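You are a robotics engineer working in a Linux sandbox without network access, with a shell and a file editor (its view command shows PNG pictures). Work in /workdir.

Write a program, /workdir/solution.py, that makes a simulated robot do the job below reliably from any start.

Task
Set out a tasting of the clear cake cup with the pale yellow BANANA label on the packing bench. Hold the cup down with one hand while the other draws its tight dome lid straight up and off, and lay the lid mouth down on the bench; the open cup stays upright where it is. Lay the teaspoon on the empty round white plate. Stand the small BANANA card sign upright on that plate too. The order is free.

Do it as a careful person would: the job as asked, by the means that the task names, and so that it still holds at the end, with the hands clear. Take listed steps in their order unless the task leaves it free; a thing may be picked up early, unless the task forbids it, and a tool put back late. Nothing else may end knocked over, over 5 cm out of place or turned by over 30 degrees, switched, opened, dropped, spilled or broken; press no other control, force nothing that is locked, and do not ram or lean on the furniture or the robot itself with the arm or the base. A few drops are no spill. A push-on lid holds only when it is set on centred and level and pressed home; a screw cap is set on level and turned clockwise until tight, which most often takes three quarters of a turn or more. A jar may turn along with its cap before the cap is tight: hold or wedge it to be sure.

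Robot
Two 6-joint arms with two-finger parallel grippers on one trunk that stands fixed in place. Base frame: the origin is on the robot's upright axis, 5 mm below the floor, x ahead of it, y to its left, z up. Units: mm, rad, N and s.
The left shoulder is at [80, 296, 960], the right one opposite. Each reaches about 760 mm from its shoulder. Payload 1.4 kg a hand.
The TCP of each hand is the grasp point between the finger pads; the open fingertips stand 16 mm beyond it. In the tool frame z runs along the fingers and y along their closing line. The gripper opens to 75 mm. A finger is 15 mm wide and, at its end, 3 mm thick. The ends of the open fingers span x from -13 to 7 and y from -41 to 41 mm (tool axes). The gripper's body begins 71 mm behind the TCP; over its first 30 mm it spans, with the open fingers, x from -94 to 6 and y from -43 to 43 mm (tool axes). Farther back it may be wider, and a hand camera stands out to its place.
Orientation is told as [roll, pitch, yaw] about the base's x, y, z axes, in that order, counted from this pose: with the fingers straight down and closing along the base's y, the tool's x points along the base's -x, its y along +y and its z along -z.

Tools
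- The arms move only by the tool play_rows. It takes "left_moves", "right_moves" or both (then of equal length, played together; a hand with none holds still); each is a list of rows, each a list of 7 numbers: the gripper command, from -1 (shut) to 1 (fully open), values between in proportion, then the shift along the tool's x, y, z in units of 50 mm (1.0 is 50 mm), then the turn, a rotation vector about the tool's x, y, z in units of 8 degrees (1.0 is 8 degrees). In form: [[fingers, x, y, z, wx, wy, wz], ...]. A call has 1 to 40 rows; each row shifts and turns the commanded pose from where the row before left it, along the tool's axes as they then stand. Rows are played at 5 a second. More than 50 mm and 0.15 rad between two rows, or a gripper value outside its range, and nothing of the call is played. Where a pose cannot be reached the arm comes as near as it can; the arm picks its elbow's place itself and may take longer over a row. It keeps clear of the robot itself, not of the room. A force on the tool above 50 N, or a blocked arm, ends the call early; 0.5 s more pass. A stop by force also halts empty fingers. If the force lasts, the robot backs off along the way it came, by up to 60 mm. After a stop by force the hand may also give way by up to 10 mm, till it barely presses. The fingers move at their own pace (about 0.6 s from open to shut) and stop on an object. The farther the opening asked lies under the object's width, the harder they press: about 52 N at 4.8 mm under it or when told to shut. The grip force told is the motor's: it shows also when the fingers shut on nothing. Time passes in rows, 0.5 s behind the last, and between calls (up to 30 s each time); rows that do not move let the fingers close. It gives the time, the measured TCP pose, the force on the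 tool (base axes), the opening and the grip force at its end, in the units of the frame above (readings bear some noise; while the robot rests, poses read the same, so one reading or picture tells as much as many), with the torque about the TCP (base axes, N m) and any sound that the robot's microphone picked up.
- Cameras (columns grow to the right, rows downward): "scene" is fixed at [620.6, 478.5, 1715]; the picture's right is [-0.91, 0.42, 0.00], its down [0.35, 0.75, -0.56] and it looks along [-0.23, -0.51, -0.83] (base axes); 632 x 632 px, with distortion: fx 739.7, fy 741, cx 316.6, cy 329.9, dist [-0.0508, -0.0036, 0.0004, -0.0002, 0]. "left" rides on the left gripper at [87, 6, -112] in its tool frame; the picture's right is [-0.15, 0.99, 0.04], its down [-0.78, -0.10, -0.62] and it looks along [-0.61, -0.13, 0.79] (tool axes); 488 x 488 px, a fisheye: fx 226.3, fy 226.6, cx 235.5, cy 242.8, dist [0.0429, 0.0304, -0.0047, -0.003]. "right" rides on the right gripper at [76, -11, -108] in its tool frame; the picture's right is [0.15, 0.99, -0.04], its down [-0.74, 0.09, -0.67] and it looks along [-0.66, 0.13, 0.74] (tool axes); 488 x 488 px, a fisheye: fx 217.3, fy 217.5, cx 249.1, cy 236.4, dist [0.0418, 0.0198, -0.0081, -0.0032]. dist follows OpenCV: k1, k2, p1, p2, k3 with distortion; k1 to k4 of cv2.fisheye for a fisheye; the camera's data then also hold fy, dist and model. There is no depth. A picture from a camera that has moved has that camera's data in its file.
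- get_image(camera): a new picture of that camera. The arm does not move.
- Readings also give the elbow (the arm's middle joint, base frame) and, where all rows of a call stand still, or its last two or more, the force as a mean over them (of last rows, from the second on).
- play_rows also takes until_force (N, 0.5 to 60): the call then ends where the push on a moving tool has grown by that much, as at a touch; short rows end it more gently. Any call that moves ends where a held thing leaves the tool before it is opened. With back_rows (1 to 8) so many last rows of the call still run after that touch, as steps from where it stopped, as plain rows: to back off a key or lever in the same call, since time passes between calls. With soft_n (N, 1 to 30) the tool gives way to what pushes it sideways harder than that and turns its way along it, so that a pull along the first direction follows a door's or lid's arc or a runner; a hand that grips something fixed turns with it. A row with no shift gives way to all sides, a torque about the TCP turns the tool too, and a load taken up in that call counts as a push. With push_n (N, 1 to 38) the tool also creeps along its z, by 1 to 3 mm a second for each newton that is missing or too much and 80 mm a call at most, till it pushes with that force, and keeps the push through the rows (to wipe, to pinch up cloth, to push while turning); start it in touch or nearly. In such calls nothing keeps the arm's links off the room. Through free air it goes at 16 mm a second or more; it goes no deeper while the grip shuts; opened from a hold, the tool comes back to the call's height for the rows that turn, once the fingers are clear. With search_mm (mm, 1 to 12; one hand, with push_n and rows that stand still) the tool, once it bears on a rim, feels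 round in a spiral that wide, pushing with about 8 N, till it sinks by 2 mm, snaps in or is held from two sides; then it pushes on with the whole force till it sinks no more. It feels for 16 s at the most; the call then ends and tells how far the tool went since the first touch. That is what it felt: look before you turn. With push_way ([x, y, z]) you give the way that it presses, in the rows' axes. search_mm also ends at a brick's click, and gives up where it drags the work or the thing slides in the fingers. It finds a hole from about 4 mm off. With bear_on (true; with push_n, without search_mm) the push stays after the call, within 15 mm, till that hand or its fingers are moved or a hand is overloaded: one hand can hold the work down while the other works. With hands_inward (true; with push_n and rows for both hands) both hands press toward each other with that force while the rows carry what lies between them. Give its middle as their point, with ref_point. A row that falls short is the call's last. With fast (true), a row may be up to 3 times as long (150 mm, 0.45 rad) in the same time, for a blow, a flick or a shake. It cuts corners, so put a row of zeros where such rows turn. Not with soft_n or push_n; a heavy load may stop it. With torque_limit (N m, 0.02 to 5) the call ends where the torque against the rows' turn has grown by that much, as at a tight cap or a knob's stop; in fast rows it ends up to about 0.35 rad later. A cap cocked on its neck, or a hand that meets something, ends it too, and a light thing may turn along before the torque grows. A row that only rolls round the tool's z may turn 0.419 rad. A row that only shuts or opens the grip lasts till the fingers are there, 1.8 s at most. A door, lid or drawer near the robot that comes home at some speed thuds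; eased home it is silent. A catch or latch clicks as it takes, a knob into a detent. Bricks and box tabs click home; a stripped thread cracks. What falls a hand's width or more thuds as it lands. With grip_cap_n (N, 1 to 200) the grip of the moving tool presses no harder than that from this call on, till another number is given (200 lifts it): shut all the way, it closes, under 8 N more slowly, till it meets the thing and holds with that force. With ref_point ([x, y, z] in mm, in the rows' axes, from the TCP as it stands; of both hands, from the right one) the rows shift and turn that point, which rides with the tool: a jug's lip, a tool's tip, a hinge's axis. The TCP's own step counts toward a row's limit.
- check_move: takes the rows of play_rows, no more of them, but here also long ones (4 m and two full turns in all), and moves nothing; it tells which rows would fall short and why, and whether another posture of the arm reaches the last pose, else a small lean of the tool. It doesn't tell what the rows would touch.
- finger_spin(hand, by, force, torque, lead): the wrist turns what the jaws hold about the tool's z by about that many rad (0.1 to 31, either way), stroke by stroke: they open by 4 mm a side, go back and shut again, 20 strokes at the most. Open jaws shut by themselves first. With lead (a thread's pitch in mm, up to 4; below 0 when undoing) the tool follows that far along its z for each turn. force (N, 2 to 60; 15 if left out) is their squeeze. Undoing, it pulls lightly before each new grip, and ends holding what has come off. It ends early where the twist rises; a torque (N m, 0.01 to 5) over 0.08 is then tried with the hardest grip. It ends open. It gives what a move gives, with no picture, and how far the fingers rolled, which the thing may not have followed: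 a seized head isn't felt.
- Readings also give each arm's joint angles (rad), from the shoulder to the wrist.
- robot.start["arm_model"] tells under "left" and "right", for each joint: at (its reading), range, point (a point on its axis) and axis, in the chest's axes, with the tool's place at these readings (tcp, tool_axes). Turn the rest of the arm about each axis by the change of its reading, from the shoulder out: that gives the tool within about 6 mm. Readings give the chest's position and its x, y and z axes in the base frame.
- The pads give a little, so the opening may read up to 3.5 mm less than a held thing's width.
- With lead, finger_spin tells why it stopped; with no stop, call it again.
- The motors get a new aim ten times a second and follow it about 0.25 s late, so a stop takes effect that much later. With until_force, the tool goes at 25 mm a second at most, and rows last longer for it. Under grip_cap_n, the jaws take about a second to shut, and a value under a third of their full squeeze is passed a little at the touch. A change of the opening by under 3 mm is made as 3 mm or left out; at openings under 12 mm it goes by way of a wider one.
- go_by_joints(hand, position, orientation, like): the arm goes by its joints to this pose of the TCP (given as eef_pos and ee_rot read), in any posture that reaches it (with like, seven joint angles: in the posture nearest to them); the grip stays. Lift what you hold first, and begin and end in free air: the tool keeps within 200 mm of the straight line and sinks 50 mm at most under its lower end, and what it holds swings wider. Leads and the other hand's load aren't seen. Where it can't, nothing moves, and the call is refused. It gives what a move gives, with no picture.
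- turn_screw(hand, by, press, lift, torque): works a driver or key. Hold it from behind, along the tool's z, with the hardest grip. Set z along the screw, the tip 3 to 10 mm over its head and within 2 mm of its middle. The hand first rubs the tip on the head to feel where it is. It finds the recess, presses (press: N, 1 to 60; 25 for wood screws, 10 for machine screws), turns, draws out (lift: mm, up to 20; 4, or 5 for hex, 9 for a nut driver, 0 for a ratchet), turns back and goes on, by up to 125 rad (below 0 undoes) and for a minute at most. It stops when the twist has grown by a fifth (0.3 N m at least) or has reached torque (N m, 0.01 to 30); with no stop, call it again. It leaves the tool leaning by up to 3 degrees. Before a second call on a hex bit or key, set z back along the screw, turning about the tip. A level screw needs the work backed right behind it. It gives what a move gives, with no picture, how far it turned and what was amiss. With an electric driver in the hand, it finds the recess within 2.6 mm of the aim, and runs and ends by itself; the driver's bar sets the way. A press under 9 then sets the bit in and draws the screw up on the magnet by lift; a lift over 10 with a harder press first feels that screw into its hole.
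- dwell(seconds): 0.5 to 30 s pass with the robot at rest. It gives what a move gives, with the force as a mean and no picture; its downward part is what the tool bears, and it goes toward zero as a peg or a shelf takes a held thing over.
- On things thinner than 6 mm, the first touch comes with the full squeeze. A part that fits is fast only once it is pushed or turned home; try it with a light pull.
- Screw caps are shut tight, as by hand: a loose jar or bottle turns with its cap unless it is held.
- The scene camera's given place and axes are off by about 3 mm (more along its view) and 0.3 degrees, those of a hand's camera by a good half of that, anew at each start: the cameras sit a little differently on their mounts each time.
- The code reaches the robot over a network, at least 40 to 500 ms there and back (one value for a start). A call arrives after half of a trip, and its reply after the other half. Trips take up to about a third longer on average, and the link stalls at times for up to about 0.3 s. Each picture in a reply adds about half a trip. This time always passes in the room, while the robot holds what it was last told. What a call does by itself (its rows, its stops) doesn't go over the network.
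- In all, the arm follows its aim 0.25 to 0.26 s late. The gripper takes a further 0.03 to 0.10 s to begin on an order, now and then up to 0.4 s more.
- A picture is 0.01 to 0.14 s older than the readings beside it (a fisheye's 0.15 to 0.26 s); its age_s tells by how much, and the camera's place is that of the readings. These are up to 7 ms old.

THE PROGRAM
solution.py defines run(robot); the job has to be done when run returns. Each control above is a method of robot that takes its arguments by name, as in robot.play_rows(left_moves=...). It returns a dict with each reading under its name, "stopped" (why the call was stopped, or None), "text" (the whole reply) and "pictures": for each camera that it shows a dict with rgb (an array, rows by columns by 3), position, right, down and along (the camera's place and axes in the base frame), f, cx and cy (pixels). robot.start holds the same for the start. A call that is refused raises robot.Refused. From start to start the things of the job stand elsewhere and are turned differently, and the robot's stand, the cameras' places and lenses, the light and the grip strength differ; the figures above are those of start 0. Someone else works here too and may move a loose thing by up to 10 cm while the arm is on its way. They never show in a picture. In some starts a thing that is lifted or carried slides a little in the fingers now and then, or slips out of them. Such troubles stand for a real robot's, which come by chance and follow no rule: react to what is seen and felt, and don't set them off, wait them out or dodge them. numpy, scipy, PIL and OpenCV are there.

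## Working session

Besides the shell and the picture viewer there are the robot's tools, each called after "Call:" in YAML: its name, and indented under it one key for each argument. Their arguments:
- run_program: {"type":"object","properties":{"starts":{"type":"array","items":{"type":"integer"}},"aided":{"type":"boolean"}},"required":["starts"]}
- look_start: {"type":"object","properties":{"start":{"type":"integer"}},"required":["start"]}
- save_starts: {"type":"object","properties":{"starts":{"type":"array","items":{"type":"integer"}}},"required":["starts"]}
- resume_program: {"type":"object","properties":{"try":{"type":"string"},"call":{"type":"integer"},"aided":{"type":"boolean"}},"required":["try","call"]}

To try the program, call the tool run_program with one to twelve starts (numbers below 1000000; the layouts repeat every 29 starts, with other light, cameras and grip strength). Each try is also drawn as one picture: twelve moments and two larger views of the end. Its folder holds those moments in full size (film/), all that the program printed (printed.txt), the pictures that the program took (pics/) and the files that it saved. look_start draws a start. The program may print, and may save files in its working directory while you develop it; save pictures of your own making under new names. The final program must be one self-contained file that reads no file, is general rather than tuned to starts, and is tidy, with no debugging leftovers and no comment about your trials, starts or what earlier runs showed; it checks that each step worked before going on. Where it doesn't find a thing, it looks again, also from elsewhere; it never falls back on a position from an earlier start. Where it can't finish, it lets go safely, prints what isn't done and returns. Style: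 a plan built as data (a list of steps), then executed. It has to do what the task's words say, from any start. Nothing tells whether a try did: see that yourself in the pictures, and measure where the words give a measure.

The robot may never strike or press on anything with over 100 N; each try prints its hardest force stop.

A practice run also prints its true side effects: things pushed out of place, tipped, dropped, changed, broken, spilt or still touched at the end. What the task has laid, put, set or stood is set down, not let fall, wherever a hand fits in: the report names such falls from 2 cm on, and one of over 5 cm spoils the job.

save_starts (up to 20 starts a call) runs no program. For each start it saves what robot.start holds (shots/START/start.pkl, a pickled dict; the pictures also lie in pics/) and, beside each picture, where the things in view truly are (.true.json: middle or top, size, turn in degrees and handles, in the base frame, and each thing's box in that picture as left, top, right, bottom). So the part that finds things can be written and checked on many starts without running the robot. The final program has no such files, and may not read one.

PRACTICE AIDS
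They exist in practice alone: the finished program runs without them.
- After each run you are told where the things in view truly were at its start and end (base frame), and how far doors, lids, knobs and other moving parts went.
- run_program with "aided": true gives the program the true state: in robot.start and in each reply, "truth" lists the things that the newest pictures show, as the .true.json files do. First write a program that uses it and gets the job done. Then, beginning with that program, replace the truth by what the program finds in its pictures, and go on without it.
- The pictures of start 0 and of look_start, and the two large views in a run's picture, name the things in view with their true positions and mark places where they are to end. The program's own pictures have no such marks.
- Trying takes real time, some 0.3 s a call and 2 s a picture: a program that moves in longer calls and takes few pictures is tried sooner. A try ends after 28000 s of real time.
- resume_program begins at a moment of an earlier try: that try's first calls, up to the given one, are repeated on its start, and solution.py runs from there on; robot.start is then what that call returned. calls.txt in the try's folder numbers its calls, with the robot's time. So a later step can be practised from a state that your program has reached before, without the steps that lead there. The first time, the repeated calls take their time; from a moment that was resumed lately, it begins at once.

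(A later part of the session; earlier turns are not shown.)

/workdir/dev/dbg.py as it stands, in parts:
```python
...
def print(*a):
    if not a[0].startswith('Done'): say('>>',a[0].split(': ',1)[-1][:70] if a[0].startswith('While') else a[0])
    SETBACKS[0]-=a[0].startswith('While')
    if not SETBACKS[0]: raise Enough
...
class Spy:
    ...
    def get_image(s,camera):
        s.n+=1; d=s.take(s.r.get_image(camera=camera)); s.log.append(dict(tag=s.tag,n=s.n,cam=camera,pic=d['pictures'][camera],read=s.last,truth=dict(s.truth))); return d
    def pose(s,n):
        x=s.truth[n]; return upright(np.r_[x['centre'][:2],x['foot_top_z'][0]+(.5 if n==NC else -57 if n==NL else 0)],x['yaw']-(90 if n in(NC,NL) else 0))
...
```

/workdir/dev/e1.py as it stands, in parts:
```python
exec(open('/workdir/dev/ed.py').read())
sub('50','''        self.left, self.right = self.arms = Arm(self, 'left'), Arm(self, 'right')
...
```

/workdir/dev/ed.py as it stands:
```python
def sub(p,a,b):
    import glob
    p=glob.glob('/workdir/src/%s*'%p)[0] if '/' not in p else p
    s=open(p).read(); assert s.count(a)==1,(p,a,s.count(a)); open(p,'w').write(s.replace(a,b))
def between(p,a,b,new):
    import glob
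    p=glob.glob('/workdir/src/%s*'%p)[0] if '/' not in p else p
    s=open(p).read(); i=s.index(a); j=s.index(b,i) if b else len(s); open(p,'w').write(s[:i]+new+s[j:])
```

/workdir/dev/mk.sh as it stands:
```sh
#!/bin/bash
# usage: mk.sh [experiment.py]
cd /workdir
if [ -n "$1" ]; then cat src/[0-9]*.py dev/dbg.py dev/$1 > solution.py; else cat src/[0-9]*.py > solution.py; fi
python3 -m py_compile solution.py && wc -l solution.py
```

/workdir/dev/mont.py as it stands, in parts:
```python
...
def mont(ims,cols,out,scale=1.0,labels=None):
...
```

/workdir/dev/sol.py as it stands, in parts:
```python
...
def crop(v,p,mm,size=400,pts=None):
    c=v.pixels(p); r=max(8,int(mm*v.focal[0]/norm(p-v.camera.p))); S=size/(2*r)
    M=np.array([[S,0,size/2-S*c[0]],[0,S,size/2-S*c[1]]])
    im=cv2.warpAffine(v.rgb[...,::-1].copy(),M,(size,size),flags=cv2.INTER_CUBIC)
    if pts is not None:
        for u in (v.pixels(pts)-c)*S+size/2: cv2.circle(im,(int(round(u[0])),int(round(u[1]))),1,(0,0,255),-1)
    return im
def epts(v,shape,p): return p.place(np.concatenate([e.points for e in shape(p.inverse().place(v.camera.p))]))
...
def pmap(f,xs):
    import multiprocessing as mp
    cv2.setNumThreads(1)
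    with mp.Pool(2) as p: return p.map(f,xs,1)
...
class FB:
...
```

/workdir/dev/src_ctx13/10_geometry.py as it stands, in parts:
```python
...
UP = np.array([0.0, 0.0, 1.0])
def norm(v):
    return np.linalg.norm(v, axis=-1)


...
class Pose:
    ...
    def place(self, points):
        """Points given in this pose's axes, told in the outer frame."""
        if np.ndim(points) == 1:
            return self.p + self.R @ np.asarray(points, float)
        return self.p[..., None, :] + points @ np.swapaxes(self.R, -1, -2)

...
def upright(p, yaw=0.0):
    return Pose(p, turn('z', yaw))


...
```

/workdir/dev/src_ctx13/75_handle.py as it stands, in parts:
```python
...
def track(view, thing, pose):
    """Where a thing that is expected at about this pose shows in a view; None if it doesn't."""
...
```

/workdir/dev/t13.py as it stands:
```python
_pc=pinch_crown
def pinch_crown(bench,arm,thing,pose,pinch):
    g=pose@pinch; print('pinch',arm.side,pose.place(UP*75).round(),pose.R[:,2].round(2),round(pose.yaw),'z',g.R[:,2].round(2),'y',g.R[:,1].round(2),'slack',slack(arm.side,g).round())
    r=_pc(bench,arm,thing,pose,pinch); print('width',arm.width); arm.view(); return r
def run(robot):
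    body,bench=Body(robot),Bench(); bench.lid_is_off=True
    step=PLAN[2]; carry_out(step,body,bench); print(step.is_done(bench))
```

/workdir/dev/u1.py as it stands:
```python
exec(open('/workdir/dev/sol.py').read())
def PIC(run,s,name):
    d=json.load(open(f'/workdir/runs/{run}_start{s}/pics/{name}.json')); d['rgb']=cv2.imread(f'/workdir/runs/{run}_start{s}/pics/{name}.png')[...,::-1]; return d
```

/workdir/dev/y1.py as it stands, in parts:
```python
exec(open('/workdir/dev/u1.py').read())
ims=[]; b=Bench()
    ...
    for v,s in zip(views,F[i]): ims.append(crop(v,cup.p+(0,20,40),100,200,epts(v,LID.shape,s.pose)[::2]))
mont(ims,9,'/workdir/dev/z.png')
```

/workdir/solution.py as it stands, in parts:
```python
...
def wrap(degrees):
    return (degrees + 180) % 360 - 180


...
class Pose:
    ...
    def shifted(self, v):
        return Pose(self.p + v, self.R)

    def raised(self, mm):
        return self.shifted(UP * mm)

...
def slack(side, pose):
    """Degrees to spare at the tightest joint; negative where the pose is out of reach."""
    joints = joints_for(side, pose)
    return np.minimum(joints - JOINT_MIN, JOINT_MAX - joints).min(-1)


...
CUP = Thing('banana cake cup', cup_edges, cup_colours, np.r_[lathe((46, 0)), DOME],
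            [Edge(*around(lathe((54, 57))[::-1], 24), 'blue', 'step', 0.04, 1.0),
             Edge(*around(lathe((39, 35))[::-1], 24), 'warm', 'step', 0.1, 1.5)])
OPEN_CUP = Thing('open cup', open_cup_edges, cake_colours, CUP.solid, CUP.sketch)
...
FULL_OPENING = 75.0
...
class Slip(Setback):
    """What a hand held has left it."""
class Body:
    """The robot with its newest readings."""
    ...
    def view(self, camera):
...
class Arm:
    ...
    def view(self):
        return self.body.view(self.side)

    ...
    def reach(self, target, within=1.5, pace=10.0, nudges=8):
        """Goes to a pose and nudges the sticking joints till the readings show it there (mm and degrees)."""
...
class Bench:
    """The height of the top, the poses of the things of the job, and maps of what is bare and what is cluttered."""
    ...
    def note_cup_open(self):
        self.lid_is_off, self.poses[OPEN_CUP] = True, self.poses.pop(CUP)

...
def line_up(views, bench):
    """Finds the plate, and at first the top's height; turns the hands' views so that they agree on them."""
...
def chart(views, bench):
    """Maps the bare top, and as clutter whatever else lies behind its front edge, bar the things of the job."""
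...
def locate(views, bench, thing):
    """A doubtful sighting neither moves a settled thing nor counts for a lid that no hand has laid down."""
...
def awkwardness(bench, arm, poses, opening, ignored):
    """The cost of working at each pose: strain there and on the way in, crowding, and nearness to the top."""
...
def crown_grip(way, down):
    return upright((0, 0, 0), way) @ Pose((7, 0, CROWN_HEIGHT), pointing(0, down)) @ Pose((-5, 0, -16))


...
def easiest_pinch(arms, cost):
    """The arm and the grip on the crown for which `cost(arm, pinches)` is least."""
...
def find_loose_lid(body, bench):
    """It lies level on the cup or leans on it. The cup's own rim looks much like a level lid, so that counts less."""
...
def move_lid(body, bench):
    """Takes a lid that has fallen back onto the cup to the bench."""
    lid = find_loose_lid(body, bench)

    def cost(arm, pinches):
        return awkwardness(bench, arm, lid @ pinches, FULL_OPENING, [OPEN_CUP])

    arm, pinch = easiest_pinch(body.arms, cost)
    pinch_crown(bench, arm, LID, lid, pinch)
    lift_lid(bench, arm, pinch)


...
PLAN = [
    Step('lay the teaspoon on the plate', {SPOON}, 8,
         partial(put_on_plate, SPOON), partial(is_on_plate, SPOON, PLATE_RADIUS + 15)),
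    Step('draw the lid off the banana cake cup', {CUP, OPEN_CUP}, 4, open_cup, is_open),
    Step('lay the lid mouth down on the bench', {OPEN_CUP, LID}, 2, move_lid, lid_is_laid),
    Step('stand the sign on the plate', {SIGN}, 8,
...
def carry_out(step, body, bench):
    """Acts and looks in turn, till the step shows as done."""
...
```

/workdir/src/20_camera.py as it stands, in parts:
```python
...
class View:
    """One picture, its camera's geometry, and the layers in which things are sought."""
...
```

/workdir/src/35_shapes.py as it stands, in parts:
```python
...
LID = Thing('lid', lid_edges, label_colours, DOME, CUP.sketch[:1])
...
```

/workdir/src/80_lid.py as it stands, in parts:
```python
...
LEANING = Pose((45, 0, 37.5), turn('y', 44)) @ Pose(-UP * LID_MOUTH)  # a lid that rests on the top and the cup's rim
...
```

Call:
resume_program:
  try: "096_start261"
  call: 140

```text
start 261: the program ran to its end; ended at 397 s after 92 calls; force stops 0; side effects: none; picture: runs/097_start261/film.png
truly, at the start (base frame, mm): banana cake cup middle [512.0, 226.0, 933.0], turned -97.0 degrees; teaspoon middle [501.0, 105.0, 912.0], turned 168.0 degrees; side plate middle [521.0, -50.0, 915.0], turned 94.0 degrees; banana sign middle [604.0, -238.0, 929.0], turned 22.0 degrees; small banana cake middle [512.0, 226.0, 939.0], turned -69.0 degrees; banana dome lid middle [512.0, 226.0, 979.0], turned -97.0 degrees; left bench cupboard door middle [390.0, 166.0, 515.0], turned to 0.0 degrees (shut 0.0, open 108.0); right bench cupboard door middle [436.0, -398.0, 515.0], turned to 0.0 degrees (shut 0.0, open 108.0); spare silk sunflower middle [746.0, -275.0, 955.0], turned 95.0 degrees; bud pot middle [743.0, -276.0, 931.0], turned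 95.0 degrees
truly, at the end (base frame, mm): banana cake cup middle [517.0, 209.0, 933.0], turned -94.0 degrees; teaspoon middle [520.0, -15.0, 919.0], turned -176.0 degrees; side plate middle [521.0, -48.0, 915.0], turned 93.0 degrees; banana sign middle [604.0, -238.0, 929.0], turned 22.0 degrees; banana dome lid middle [501.0, 253.0, 957.0], turned -103.0 degrees; small banana cake middle [518.0, 210.0, 939.0], turned -66.0 degrees; spare silk sunflower middle [746.0, -275.0, 955.0], turned 95.0 degrees; microwave door middle [778.0, 320.0, 1046.0], turned to 0.0 degrees (shut 0.0, open 100.0); bud pot middle [743.0, -276.0, 931.0], turned 95.0 degrees
truly, parts that move: left bench cupboard door turns from 0 (shut) to 108 (open) degrees: 0 at the start, 0 to 0 on the way, 0 at the end; right bench cupboard door turns from 0 (shut) to 108 (open) degrees: 0 at the start, 0 to 0 on the way, 0 at the end; microwave door turns from 0 (shut) to 100 (open) degrees: 0 at the start, 0 to 0 on the way, 0 at the end; microwave power dial turns from 0 (shut) to 180 (open) degrees: 180 at the start, 180 to 180 on the way, 180 at the end; microwave timer dial turns from 0 (shut) to 300 (open) degrees: 0 at the start, 0 to 0 on the way, 0 at the end; microwave turntable turns from 0 (shut) to 90 (open) degrees: 0 at the start, 0 to 0 on the way, 0 at the end; stand mixer beater turns from 0 (shut) to 180 (open) degrees: 0 at the start, 0 to 0 on the way, 0 at the end
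pinch left [498. 270. 953.] [-0.18  0.67  0.72] -176 z [ 0.66  0.37 -0.66] y [-0.75  0.38 -0.54] slack 45.0
While trying to lay the lid mouth down on the bench: the fingers find no hold on the lid.
pinch left [498. 269. 953.] [-0.18  0.67  0.72] -177 z [ 0.67  0.36 -0.65] y [-0.74  0.39 -0.55] slack 46.0
While trying to lay the lid mouth down on the bench: the lid is not where it was.
False
```

```bash
cd /workdir && ls runs/097_start261/pics | grep png | sed 's/.png//;s/_left/L/;s/_right/R/;s/_scene/S/' | tr '\n' ' '; sed -n '120,134p' runs/096_start261/calls.txt | tr '\n' ';'; cat > dev/y2.py <<'EOF'
exec(open('/workdir/dev/u1.py').read())
import os
ims=[]; run=sys.argv[1]
P=upright((515,212,904),105)@LEANING
for f in sorted(glob.glob(f'/workdir/runs/{run}_start261/pics/*t.png')):
    n=os.path.basename(f)[:-4]; v=View(PIC(run,261,n))
    if norm(v.camera.p-P.place(UP*75))<230:
        s=track(v,LID,P)
        im=crop(v,P.place(UP*75),120,300,epts(v,LID.shape,s)[::2] if s else None); cv2.putText(im,n,(4,16),0,.55,(0,0,255),1); ims.append(im)
        if s: print(n,s.place(UP*92),s.R[:,2].round(2).tolist())
mont(ims[:12],6,'/workdir/dev/z.png')
EOF
python3 dev/y2.py 097
```

```text
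169S 171L 174R 179S 181L 184R 189L 192L 207L 220L 234S 236L 239R 243S 245L 248R 252L 258S 260L 263R 120 198.2 s get_image;121 200.4 s play_rows;122 200.7 s get_image;123 202.8 s play_rows;124 204.3 s play_rows;125 204.6 s get_image;126 206.3 s play_rows;127 215.2 s play_rows;128 216.2 s play_rows;129 216.5 s get_image;130 218.5 s play_rows;131 219.4 s play_rows;132 220.4 s play_rows;133 221.4 s play_rows;134 221.7 s get_image;189_left [485.8 266.  958.8] [-0.21, 0.7, 0.69]
192_left [502.  282.7 956. ] [-0.2, 0.71, 0.68]
207_left [501.8 281.4 955.6] [-0.2, 0.72, 0.67]
220_left [503.1 280.4 955.1] [-0.2, 0.72, 0.66]
252_left [504.2 282.4 950.2] [-0.2, 0.72, 0.67]
260_left [494.5 279.6 967.1] [-0.23, 0.73, 0.64]
```

View /workdir/dev/z.png

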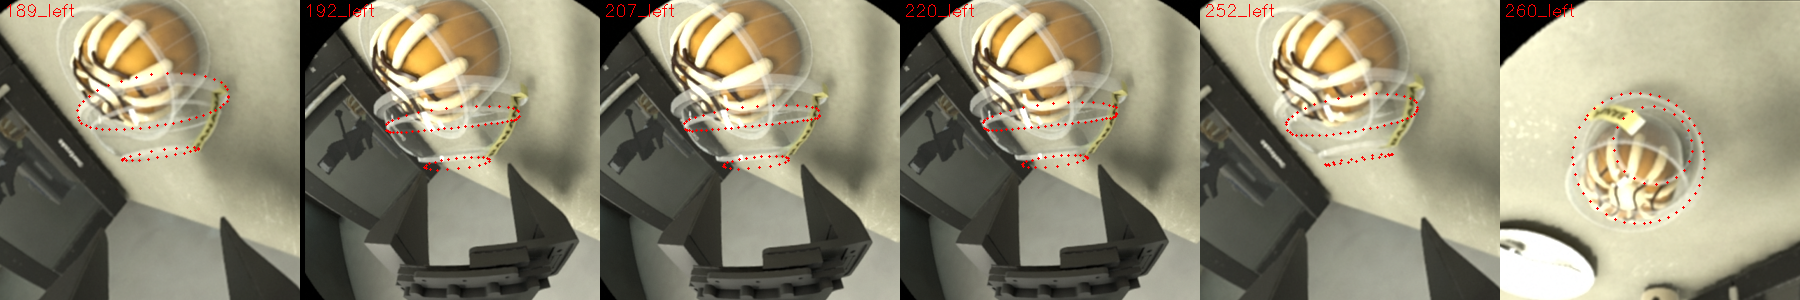

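```bash
cd /workdir && python3 - <<'EOF'
exec(open('/workdir/dev/ed.py').read())
sub('85','''        return awkwardness(bench, arm, lid @ pinches, FULL_OPENING, [OPEN_CUP])
''','''        slope = np.abs((lid @ pinches).R[:, 2, 1])  # fingers that close along a slope push the lid up it
        return awkwardness(bench, arm, lid @ pinches, FULL_OPENING, [OPEN_CUP]) + 200 * slope
''')
EOF
cat > dev/y3.py <<'EOF'
exec(open('/workdir/dev/u1.py').read())
for way in (60,105,150,200,270):
  P=upright((515,212,904),way)@LEANING
  for side in ('left','right'):
    print(way,side,[slack(side,P@crown_grip(np.arange(-54,55,18),d)).round().astype(int).tolist() for d in (20,34)])
EOF
python3 dev/y3.py; cat src/[0-9]*.py dev/t13.py > solution.py
```

```text
60 left [[67, 55, 33, -3, -63, -116, -158], [49, 35, 14, -30, -75, -117, -151]]
60 right [[-237, -212, -203, -209, -228, -261, -308], [-296, -274, -266, -270, -285, -312, -347]]
105 left [[48, 31, 13, -22, -51, -86, -109], [52, 37, 18, -8, -35, -57, -78]]
105 right [[-96, -119, -157, -206, -263, -322, -373], [-160, -177, -206, -244, -288, -333, -374]]
150 left [[-30, -38, -42, -44, -47, -51, -55], [-12, -25, -34, -40, -45, -50, -54]]
150 right [[-2, -68, -137, -205, -263, -310, -343], [-41, -89, -143, -197, -246, -285, -315]]
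200 left [[-57, -52, -47, -32, -28, -20, -6], [-41, -37, -32, -26, -18, -7, 9]]
200 right [[-60, -120, -166, -200, -222, -234, -235], [-28, -79, -121, -152, -173, -184, -185]]
270 left [[-154, -115, -64, -6, 32, 56, 62], [-143, -110, -69, -23, 17, 39, 55]]
270 right [[-269, -258, -236, -201, -155, -96, -25], [-223, -213, -192, -161, -120, -70, -13]]
```

Call:
resume_program:
  try: "096_start261"
  call: 119

```text
start 261: the program ran to its end; ended at 320 s after 64 calls; force stops 0; side effects: cup banana was pushed out of place; cup banana was moved or tipped; picture: runs/098_start261/film.png
truly, at the start (base frame, mm): banana cake cup middle [512.0, 226.0, 933.0], turned -97.0 degrees; teaspoon middle [501.0, 105.0, 912.0], turned 168.0 degrees; side plate middle [521.0, -50.0, 915.0], turned 94.0 degrees; banana sign middle [604.0, -238.0, 929.0], turned 22.0 degrees; small banana cake middle [512.0, 226.0, 939.0], turned -69.0 degrees; banana dome lid middle [512.0, 226.0, 979.0], turned -97.0 degrees; left bench cupboard door middle [390.0, 166.0, 515.0], turned to 0.0 degrees (shut 0.0, open 108.0); right bench cupboard door middle [436.0, -398.0, 515.0], turned to 0.0 degrees (shut 0.0, open 108.0); spare silk sunflower middle [746.0, -275.0, 955.0], turned 95.0 degrees; bud pot middle [743.0, -276.0, 931.0], turned 95.0 degrees
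truly, at the end (base frame, mm): banana cake cup middle [530.0, 178.0, 933.0], turned -76.0 degrees; teaspoon middle [520.0, -15.0, 919.0], turned -176.0 degrees; side plate middle [521.0, -48.0, 915.0], turned 93.0 degrees; banana sign middle [604.0, -238.0, 929.0], turned 22.0 degrees; small banana cake middle [529.0, 178.0, 939.0], turned -47.0 degrees; banana dome lid middle [621.0, 336.0, 923.0], turned 174.0 degrees; spare silk sunflower middle [746.0, -275.0, 955.0], turned 95.0 degrees; microwave door middle [778.0, 320.0, 1046.0], turned to 0.0 degrees (shut 0.0, open 100.0); bud pot middle [743.0, -276.0, 931.0], turned 95.0 degrees
truly, parts that move: left bench cupboard door turns from 0 (shut) to 108 (open) degrees: 0 at the start, 0 to 0 on the way, 0 at the end; right bench cupboard door turns from 0 (shut) to 108 (open) degrees: 0 at the start, 0 to 0 on the way, 0 at the end; microwave door turns from 0 (shut) to 100 (open) degrees: 0 at the start, 0 to 0 on the way, 0 at the end; microwave power dial turns from 0 (shut) to 180 (open) degrees: 180 at the start, 180 to 180 on the way, 180 at the end; microwave timer dial turns from 0 (shut) to 300 (open) degrees: 0 at the start, 0 to 0 on the way, 0 at the end; microwave turntable turns from 0 (shut) to 90 (open) degrees: 0 at the start, 0 to 0 on the way, 0 at the end
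pinch left [499. 270. 953.] [-0.18  0.67  0.72] -174 z [ 0.63  0.38 -0.67] y [-0.77  0.35 -0.52] slack 43.0
width 54.4
True
```

```bash
cd /workdir && cat > dev/t13.py <<'EOF'
def tell(tag,arm):
    t=arm.body.robot.get_image(camera='scene').get('truth') or []
    t=t['things'] if isinstance(t,dict) and 'things' in t else t
    print(tag,arm.pose.p.round(),round(arm.width,1),[(np.round(x['centre']).tolist()) for x in t if x['name'] in ('banana cake cup','banana dome lid')])
for name in ('budge','grip','travel','reach'):
    def wrapit(name=name,f=getattr(Arm,name)):
        def g(self,*a,**k):
            r=f(self,*a,**k)
            if ON: tell(name,self)
            return r
        setattr(Arm,name,g)
    wrapit()
ON=False
_pc,_ll=pinch_crown,leave_lid
def pinch_crown(bench,arm,thing,pose,pinch):
    global ON
    ON=True
    g=pose@pinch; print('pinch',arm.side,pose.place(UP*75).round(),pose.R[:,2].round(2),round(pose.yaw),'z',g.R[:,2].round(2),'y',g.R[:,1].round(2),'slack',slack(arm.side,g).round())
    try: return _pc(bench,arm,thing,pose,pinch)
    except Setback: ON=False; raise
def leave_lid(arm):
    global ON
    ON=False; _ll(arm)
def run(robot):
    body,bench=Body(robot),Bench(); bench.lid_is_off=True
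    step=PLAN[2]; carry_out(step,body,bench); print(step.is_done(bench))
EOF
grep -n "truth" dev/dbg.py | head -5; cat src/[0-9]*.py dev/t13.py > solution.py
```

```text
20:        s.r=robot; s.start=robot.start; s.Refused=robot.Refused; s.log=[]; s.truth={}; s.tag=''; s.n=0; s.moves=[]; s.th=NS
24:        for t in d.get('truth',[]): s.truth[t['name']]=t
31:        s.n+=1; d=s.take(s.r.get_image(camera=camera)); s.log.append(dict(tag=s.tag,n=s.n,cam=camera,pic=d['pictures'][camera],read=s.last,truth=dict(s.truth))); return d
33:        x=s.truth[n]; return upright(np.r_[x['centre'][:2],x['foot_top_z'][0]+(.5 if n==NC else -57 if n==NL else 0)],x['yaw']-(90 if n in(NC,NL) else 0))
35:        return ' | '.join(f"{n.split()[-1]} {np.int32(s.truth[n]['centre'])} y{s.truth[n]['yaw']:.0f} t{s.truth[n]['tilt']}" for n in names if n in s.truth)
```

Call:
resume_program:
  try: "096_start261"
  call: 119
  aided: true

```text
start 261: the program ran to its end; ended at 325 s after 79 calls; force stops 0; side effects: none; picture: runs/099_start261/film.png
truly, at the start (base frame, mm): banana cake cup middle [512.0, 226.0, 933.0], turned -97.0 degrees; teaspoon middle [501.0, 105.0, 912.0], turned 168.0 degrees; side plate middle [521.0, -50.0, 915.0], turned 94.0 degrees; banana sign middle [604.0, -238.0, 929.0], turned 22.0 degrees; small banana cake middle [512.0, 226.0, 939.0], turned -69.0 degrees; banana dome lid middle [512.0, 226.0, 979.0], turned -97.0 degrees; left bench cupboard door middle [390.0, 166.0, 515.0], turned to 0.0 degrees (shut 0.0, open 108.0); right bench cupboard door middle [436.0, -398.0, 515.0], turned to 0.0 degrees (shut 0.0, open 108.0); spare silk sunflower middle [746.0, -275.0, 955.0], turned 95.0 degrees; bud pot middle [743.0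, -276.0, 931.0], turned 95.0 degrees
truly, at the end (base frame, mm): banana cake cup middle [525.0, 191.0, 933.0], turned -77.0 degrees; teaspoon middle [520.0, -15.0, 919.0], turned -176.0 degrees; side plate middle [521.0, -48.0, 915.0], turned 93.0 degrees; banana sign middle [604.0, -238.0, 929.0], turned 22.0 degrees; small banana cake middle [525.0, 192.0, 939.0], turned -49.0 degrees; banana dome lid middle [625.0, 332.0, 923.0], turned 174.0 degrees; spare silk sunflower middle [746.0, -275.0, 955.0], turned 95.0 degrees; microwave door middle [778.0, 320.0, 1046.0], turned to 0.0 degrees (shut 0.0, open 100.0); bud pot middle [743.0, -276.0, 931.0], turned 95.0 degrees
truly, parts that move: left bench cupboard door turns from 0 (shut) to 108 (open) degrees: 0 at the start, 0 to 0 on the way, 0 at the end; right bench cupboard door turns from 0 (shut) to 108 (open) degrees: 0 at the start, 0 to 0 on the way, 0 at the end; microwave door turns from 0 (shut) to 100 (open) degrees: 0 at the start, 0 to 0 on the way, 0 at the end; microwave power dial turns from 0 (shut) to 180 (open) degrees: 180 at the start, 180 to 180 on the way, 180 at the end; microwave timer dial turns from 0 (shut) to 300 (open) degrees: 0 at the start, 0 to 0 on the way, 0 at the end; microwave turntable turns from 0 (shut) to 90 (open) degrees: 0 at the start, 0 to 0 on the way, 0 at the end
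pinch left [499. 270. 952.] [-0.18  0.67  0.72] -176 z [ 0.66  0.37 -0.66] y [-0.75  0.38 -0.54] slack 45.0
travel [ 454.  279. 1029.] 75.2 [[518.0, 209.0, 933.0], [500.0, 253.0, 957.0]]
reach [ 455.  278. 1020.] 75.2 [[518.0, 209.0, 933.0], [500.0, 253.0, 957.0]]
reach [476. 270. 971.] 75.2 [[518.0, 209.0, 933.0], [500.0, 253.0, 957.0]]
reach [485. 258. 964.] 75.2 [[518.0, 209.0, 933.0], [501.0, 252.0, 957.0]]
grip [488. 258. 967.] 58.4 [[526.0, 191.0, 933.0], [504.0, 246.0, 957.0]]
budge [489. 259. 967.] 58.0 [[526.0, 191.0, 933.0], [504.0, 246.0, 957.0]]
grip [491. 259. 968.] 54.4 [[526.0, 191.0, 933.0], [505.0, 246.0, 958.0]]
budge [480. 260. 995.] 54.4 [[525.0, 191.0, 933.0], [492.0, 247.0, 981.0]]
travel [ 627.  331. 1006.] 54.4 [[525.0, 191.0, 933.0], [622.0, 330.0, 983.0]]
reach [628. 333. 984.] 54.4 [[525.0, 191.0, 933.0], [623.0, 332.0, 962.0]]
grip [631. 332. 956.] 54.4 [[525.0, 191.0, 933.0], [626.0, 333.0, 934.0]]
budge [632. 332. 955.] 54.4 [[525.0, 191.0, 933.0], [627.0, 333.0, 933.0]]
budge [630. 333. 956.] 54.4 [[525.0, 191.0, 933.0], [625.0, 333.0, 934.0]]
grip [629. 333. 955.] 74.4 [[525.0, 191.0, 933.0], [625.0, 332.0, 923.0]]
budge [628. 333. 944.] 74.4 [[525.0, 191.0, 933.0], [625.0, 332.0, 923.0]]
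budge [627. 333. 946.] 74.4 [[525.0, 191.0, 933.0], [625.0, 332.0, 923.0]]
True
```

```bash
cd /workdir && python3 - <<'EOF'
exec(open('/workdir/dev/ed.py').read())
sub('85','''    pinch_crown(bench, arm, LID, lid, pinch)
''','''    downhill = -lid.R[2] * (1, 1, 0)
    pinch_crown(bench, arm, LID, lid, pinch.shifted(6 * downhill))
''')
EOF
sed -i "s/for name in ('budge','grip','travel','reach')/for name in ('grip',)/" dev/t13.py; cat src/[0-9]*.py dev/t13.py > solution.py
```

```text
(no output)
```

Call:
resume_program:
  try: "096_start261"
  call: 119
  aided: true

```text
start 261: the program ran to its end; ended at 321 s after 68 calls; force stops 0; side effects: none; picture: runs/100_start261/film.png
truly, at the start (base frame, mm): banana cake cup middle [512.0, 226.0, 933.0], turned -97.0 degrees; teaspoon middle [501.0, 105.0, 912.0], turned 168.0 degrees; side plate middle [521.0, -50.0, 915.0], turned 94.0 degrees; banana sign middle [604.0, -238.0, 929.0], turned 22.0 degrees; small banana cake middle [512.0, 226.0, 939.0], turned -69.0 degrees; banana dome lid middle [512.0, 226.0, 979.0], turned -97.0 degrees; left bench cupboard door middle [390.0, 166.0, 515.0], turned to 0.0 degrees (shut 0.0, open 108.0); right bench cupboard door middle [436.0, -398.0, 515.0], turned to 0.0 degrees (shut 0.0, open 108.0); spare silk sunflower middle [746.0, -275.0, 955.0], turned 95.0 degrees; bud pot middle [743.0, -276.0, 931.0], turned 95.0 degrees
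truly, at the end (base frame, mm): banana cake cup middle [523.0, 192.0, 933.0], turned -88.0 degrees; teaspoon middle [520.0, -15.0, 919.0], turned -176.0 degrees; side plate middle [521.0, -48.0, 915.0], turned 93.0 degrees; banana sign middle [604.0, -238.0, 929.0], turned 22.0 degrees; small banana cake middle [524.0, 193.0, 939.0], turned -59.0 degrees; banana dome lid middle [621.0, 334.0, 923.0], turned 173.0 degrees; spare silk sunflower middle [746.0, -275.0, 955.0], turned 95.0 degrees; microwave door middle [778.0, 320.0, 1046.0], turned to 0.0 degrees (shut 0.0, open 100.0); bud pot middle [743.0, -276.0, 931.0], turned 95.0 degrees
truly, parts that move: left bench cupboard door turns from 0 (shut) to 108 (open) degrees: 0 at the start, 0 to 0 on the way, 0 at the end; right bench cupboard door turns from 0 (shut) to 108 (open) degrees: 0 at the start, 0 to 0 on the way, 0 at the end; microwave door turns from 0 (shut) to 100 (open) degrees: 0 at the start, 0 to 0 on the way, 0 at the end; microwave power dial turns from 0 (shut) to 180 (open) degrees: 180 at the start, 180 to 180 on the way, 180 at the end; microwave timer dial turns from 0 (shut) to 300 (open) degrees: 0 at the start, 0 to 0 on the way, 0 at the end; microwave turntable turns from 0 (shut) to 90 (open) degrees: 0 at the start, 0 to 0 on the way, 0 at the end
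pinch left [499. 270. 952.] [-0.18  0.67  0.72] -175 z [ 0.64  0.38 -0.67] y [-0.76  0.37 -0.53] slack 45.0
grip [489. 260. 965.] 63.6 [[517.0, 206.0, 933.0], [502.0, 250.0, 957.0]]
grip [493. 260. 967.] 54.4 [[525.0, 194.0, 933.0], [506.0, 246.0, 959.0]]
grip [632. 333. 959.] 54.4 [[523.0, 192.0, 933.0], [626.0, 334.0, 937.0]]
grip [629. 333. 956.] 74.4 [[523.0, 192.0, 933.0], [621.0, 334.0, 923.0]]
True
```

Call:
resume_program:
  try: "096_start261"
  call: 160
  aided: true

```text
start 261: the program ran to its end; ended at 485 s after 147 calls; force stops 0; side effects: none; picture: runs/101_start261/film.png
truly, at the start (base frame, mm): banana cake cup middle [512.0, 226.0, 933.0], turned -97.0 degrees; teaspoon middle [501.0, 105.0, 912.0], turned 168.0 degrees; side plate middle [521.0, -50.0, 915.0], turned 94.0 degrees; banana sign middle [604.0, -238.0, 929.0], turned 22.0 degrees; small banana cake middle [512.0, 226.0, 939.0], turned -69.0 degrees; banana dome lid middle [512.0, 226.0, 979.0], turned -97.0 degrees; left bench cupboard door middle [390.0, 166.0, 515.0], turned to 0.0 degrees (shut 0.0, open 108.0); right bench cupboard door middle [436.0, -398.0, 515.0], turned to 0.0 degrees (shut 0.0, open 108.0); spare silk sunflower middle [746.0, -275.0, 955.0], turned 95.0 degrees; bud pot middle [743.0, -276.0, 931.0], turned 95.0 degrees
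truly, at the end (base frame, mm): banana cake cup middle [517.0, 195.0, 933.0], turned -95.0 degrees; teaspoon middle [520.0, -15.0, 919.0], turned -176.0 degrees; side plate middle [521.0, -48.0, 915.0], turned 93.0 degrees; banana sign middle [604.0, -238.0, 929.0], turned 22.0 degrees; small banana cake middle [517.0, 194.0, 939.0], turned -67.0 degrees; banana dome lid middle [614.0, 338.0, 923.0], turned 162.0 degrees; spare silk sunflower middle [746.0, -275.0, 955.0], turned 95.0 degrees; microwave door middle [778.0, 320.0, 1046.0], turned to 0.0 degrees (shut 0.0, open 100.0); bud pot middle [743.0, -276.0, 931.0], turned 95.0 degrees
truly, parts that move: left bench cupboard door turns from 0 (shut) to 108 (open) degrees: 0 at the start, 0 to 0 on the way, 0 at the end; right bench cupboard door turns from 0 (shut) to 108 (open) degrees: 0 at the start, 0 to 0 on the way, 0 at the end; microwave timer dial turns from 0 (shut) to 300 (open) degrees: 0 at the start, 0 to 0 on the way, 0 at the end; microwave door turns from 0 (shut) to 100 (open) degrees: 0 at the start, 0 to 0 on the way, 0 at the end; microwave power dial turns from 0 (shut) to 180 (open) degrees: 180 at the start, 180 to 180 on the way, 180 at the end; microwave turntable turns from 0 (shut) to 90 (open) degrees: 0 at the start, 0 to 0 on the way, 0 at the end
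pinch left [498. 270. 952.] [-0.18  0.67  0.72] -174 z [ 0.63  0.38 -0.67] y [-0.77  0.35 -0.52] slack 44.0
grip [497. 289. 957.] 50.0 [[518.0, 209.0, 933.0], [498.0, 259.0, 956.0]]
grip [499. 288. 957.] 47.2 [[518.0, 209.0, 933.0], [498.0, 259.0, 956.0]]
grip [499. 288. 957.] 75.2 [[518.0, 209.0, 933.0], [498.0, 259.0, 956.0]]
grip [499. 287. 955.] 48.0 [[518.0, 209.0, 933.0], [498.0, 259.0, 956.0]]
grip [502. 287. 954.] 48.0 [[518.0, 209.0, 933.0], [498.0, 259.0, 956.0]]
grip [500. 287. 951.] 75.2 [[518.0, 209.0, 933.0], [498.0, 258.0, 956.0]]
grip [499. 291. 957.] 50.0 [[518.0, 209.0, 933.0], [498.0, 258.0, 956.0]]
grip [498. 291. 950.] 47.2 [[518.0, 209.0, 933.0], [498.0, 258.0, 956.0]]
grip [499. 291. 950.] 75.2 [[518.0, 209.0, 933.0], [498.0, 258.0, 956.0]]
While trying to lay the lid mouth down on the bench: the fingers find no hold on the lid.
pinch left [498. 269. 952.] [-0.18  0.67  0.72] -174 z [ 0.63  0.38 -0.67] y [-0.77  0.35 -0.52] slack 44.0
grip [501. 269. 974.] 50.0 [[524.0, 202.0, 933.0], [515.0, 246.0, 957.0]]
grip [504. 268. 972.] 47.2 [[524.0, 202.0, 933.0], [515.0, 246.0, 957.0]]
grip [504. 268. 972.] 75.2 [[524.0, 202.0, 933.0], [515.0, 246.0, 957.0]]
grip [509. 257. 964.] 66.0 [[524.0, 202.0, 933.0], [515.0, 246.0, 957.0]]
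grip [512. 257. 966.] 56.8 [[526.0, 198.0, 933.0], [518.0, 242.0, 957.0]]
grip [632. 333. 955.] 56.8 [[517.0, 195.0, 933.0], [621.0, 337.0, 936.0]]
grip [628. 332. 954.] 75.2 [[517.0, 195.0, 933.0], [614.0, 338.0, 923.0]]
True
```

```bash
cd /workdir && python3 - <<'EOF'
exec(open('/workdir/dev/ed.py').read())
sub('90','{OPEN_CUP, LID}, 2, move_lid','{OPEN_CUP, LID}, 3, move_lid')
EOF
cat > dev/y4.py <<'EOF'
exec(open('/workdir/dev/u1.py').read())
import os
def job(s):
    run='095' if s<260 else '096'
    nth=lambda c:os.path.basename(sorted(glob.glob(f'/workdir/runs/{run}_start{s}/pics/*_{c}.png'))[1])[:-4]
    global look_around
    look_around=lambda *a:[View(PIC(run,s,nth(c))) for c in ('scene','left','right')]
    b=Bench(); views=look_around(); line_up(views,b); locate(views,b,CUP); chart(views,b)
    if CUP not in b.poses: return s,None
    yaw=b.poses[CUP].yaw; b.note_cup_open(); b.poses[OPEN_CUP]=upright(b.poses[OPEN_CUP].p)
    lid=find_loose_lid(None,b)
    arm,p=easiest_pinch(FB.arms,lambda arm,ps:awkwardness(b,arm,lid@ps,FULL_OPENING,[OPEN_CUP]))
    return s,round(lid.R[2,2],2),round(wrap(lid.yaw-yaw)),arm.side[0],round(np.degrees(np.arcsin(-p.R[2,2])))
print(*[' '.join(map(str,r)) for r in pmap(job,range(250,270))],sep=' | ')
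EOF
python3 dev/y4.py
cat > dev/t14.py <<'EOF'
_lay=lay_lid
FIRST=True
def lay_lid(bench,arm,spot):
    global FIRST
    if not FIRST: return _lay(bench,arm,spot)
    FIRST=False
    cup=track(arm.view(),OPEN_CUP,bench.poses[OPEN_CUP]) or bench.poses[OPEN_CUP]
    t=arm.loaded_at; t=t.shifted((cup.p-t.place((5,0,9)))*(1,1,0))
    arm.reach(t.raised(18)); arm.reach(t.raised(8)); leave_lid(arm)
    raise Slip('test')
def run(robot):
    body,bench=Body(robot),Bench()
    for step in PLAN[1:3]: carry_out(step,body,bench); print(step.is_done(bench))
EOF
cat src/[0-9]*.py dev/t14.py > solution.py; grep get_image runs/096_start262/calls.txt | sed -n 7,10p
```

```text
250 1.0 1 l 20 | 251 1.0 1 l 20 | 252 1.0 -1 l 20 | 253 1.0 -1 l 20 | 254 1.0 0 l 20 | 255 1.0 0 l 20 | 256 1.0 0 l 20 | 257 1.0 -1 l 20 | 258 1.0 1 l 20 | 259 1.0 0 l 20 | 260 1.0 0 l 20 | 261 1.0 0 l 20 | 262 1.0 0 l 20 | 263 1.0 0 l 20 | 264 1.0 -1 l 20 | 265 1.0 0 l 20 | 266 1.0 -1 l 20 | 267 1.0 -1 l 20 | 268 1.0 0 l 20 | 269 1.0 2 l 20
33 71.9 s get_image
49 91.6 s get_image
51 93.9 s get_image
54 97.5 s get_image
```

Call:
resume_program:
  try: "096_start262"
  call: 48

```text
start 262: the program ran to its end; ended at 312 s after 143 calls; force stops 0; side effects: none; picture: runs/102_start262/film.png
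truly, at the start (base frame, mm): banana cake cup middle [551.0, 293.0, 933.0], turned -76.0 degrees; teaspoon middle [458.0, 120.0, 912.0], turned 176.0 degrees; side plate middle [537.0, -34.0, 915.0], turned 12.0 degrees; banana sign middle [515.0, -254.0, 929.0], turned -121.0 degrees; small banana cake middle [551.0, 293.0, 939.0], turned -48.0 degrees; banana dome lid middle [551.0, 293.0, 979.0], turned -76.0 degrees; left bench cupboard door middle [419.0, 227.0, 515.0], turned to 0.0 degrees (shut 0.0, open 108.0); right bench cupboard door middle [472.0, -337.0, 515.0], turned to 0.0 degrees (shut 0.0, open 108.0); glass of glaze middle [696.0, 115.0, 947.0], turned 135.0 degrees
truly, at the end (base frame, mm): banana cake cup middle [558.0, 297.0, 933.0], turned -78.0 degrees; teaspoon middle [547.0, -1.0, 920.0], turned 169.0 degrees; side plate middle [537.0, -34.0, 915.0], turned 12.0 degrees; banana sign middle [515.0, -254.0, 929.0], turned -121.0 degrees; small banana cake middle [558.0, 296.0, 939.0], turned -51.0 degrees; banana dome lid middle [490.0, 150.0, 923.0], turned -44.0 degrees; glass of glaze middle [696.0, 115.0, 947.0], turned 135.0 degrees; microwave door middle [804.0, 386.0, 1046.0], turned to 0.0 degrees (shut 0.0, open 100.0); spare silk sunflower middle [780.0, -210.0, 955.0], turned 95.0 degrees
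truly, parts that move: left bench cupboard door turns from 0 (shut) to 108 (open) degrees: 0 at the start, 0 to 0 on the way, 0 at the end; right bench cupboard door turns from 0 (shut) to 108 (open) degrees: 0 at the start, 0 to 0 on the way, 0 at the end; microwave door turns from 0 (shut) to 100 (open) degrees: 0 at the start, 0 to 0 on the way, 0 at the end; microwave power dial turns from 0 (shut) to 180 (open) degrees: 180 at the start, 180 to 180 on the way, 180 at the end; microwave timer dial turns from 0 (shut) to 300 (open) degrees: 0 at the start, 0 to 0 on the way, 0 at the end; microwave turntable turns from 0 (shut) to 90 (open) degrees: 0 at the start, 0 to 0 on the way, 0 at the end
While trying to draw the lid off the banana cake cup: test.
True
True
```

```bash
cd /workdir && bash dev/mk.sh && awk 'length>120' solution.py; python3 -m pyflakes solution.py 2>&1 | head; grep -n "approach(\|pinch_crown(\|easiest_pinch(\|turned_to_label(" solution.py; cp solution.py dev/solution_103.py; rm -rf dev/src_ctx13b; cp -r src dev/src_ctx13b
```

```text
1694 solution.py
python3.13: No module named pyflakes
536:def turned_to_label(views, thing, pose):
1064:        bench.poses[thing] = turned_to_label(views, CUP, pose) if thing is CUP else pose
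1400:def approach(bench, arm, thing, pose, grasp):
1411:def pinch_crown(bench, arm, thing, pose, pinch):
1414:    pose = approach(bench, arm, thing, pose, pinch)
1434:def easiest_pinch(arms, cost):
1452:    arm, pinch = easiest_pinch([body.left], cost)
1453:    seen = pinch_crown(bench, arm, CUP, cup, pinch)
1552:    cup = approach(bench, holder, CUP, bench.poses[CUP], plan.hold)
1553:    pinch_crown(bench, puller, CUP, bench.poses[CUP], plan.pinch)
1598:    seen = approach(bench, body.right, CUP, bench.poses[CUP], plan.pinch if plan.puller is body.right else plan.hold)
1619:    return turned_to_label(views, LID, max(perches, key=support))
1630:    arm, pinch = easiest_pinch(body.arms, cost)
1632:    pinch_crown(bench, arm, LID, lid, pinch.shifted(6 * downhill))
```

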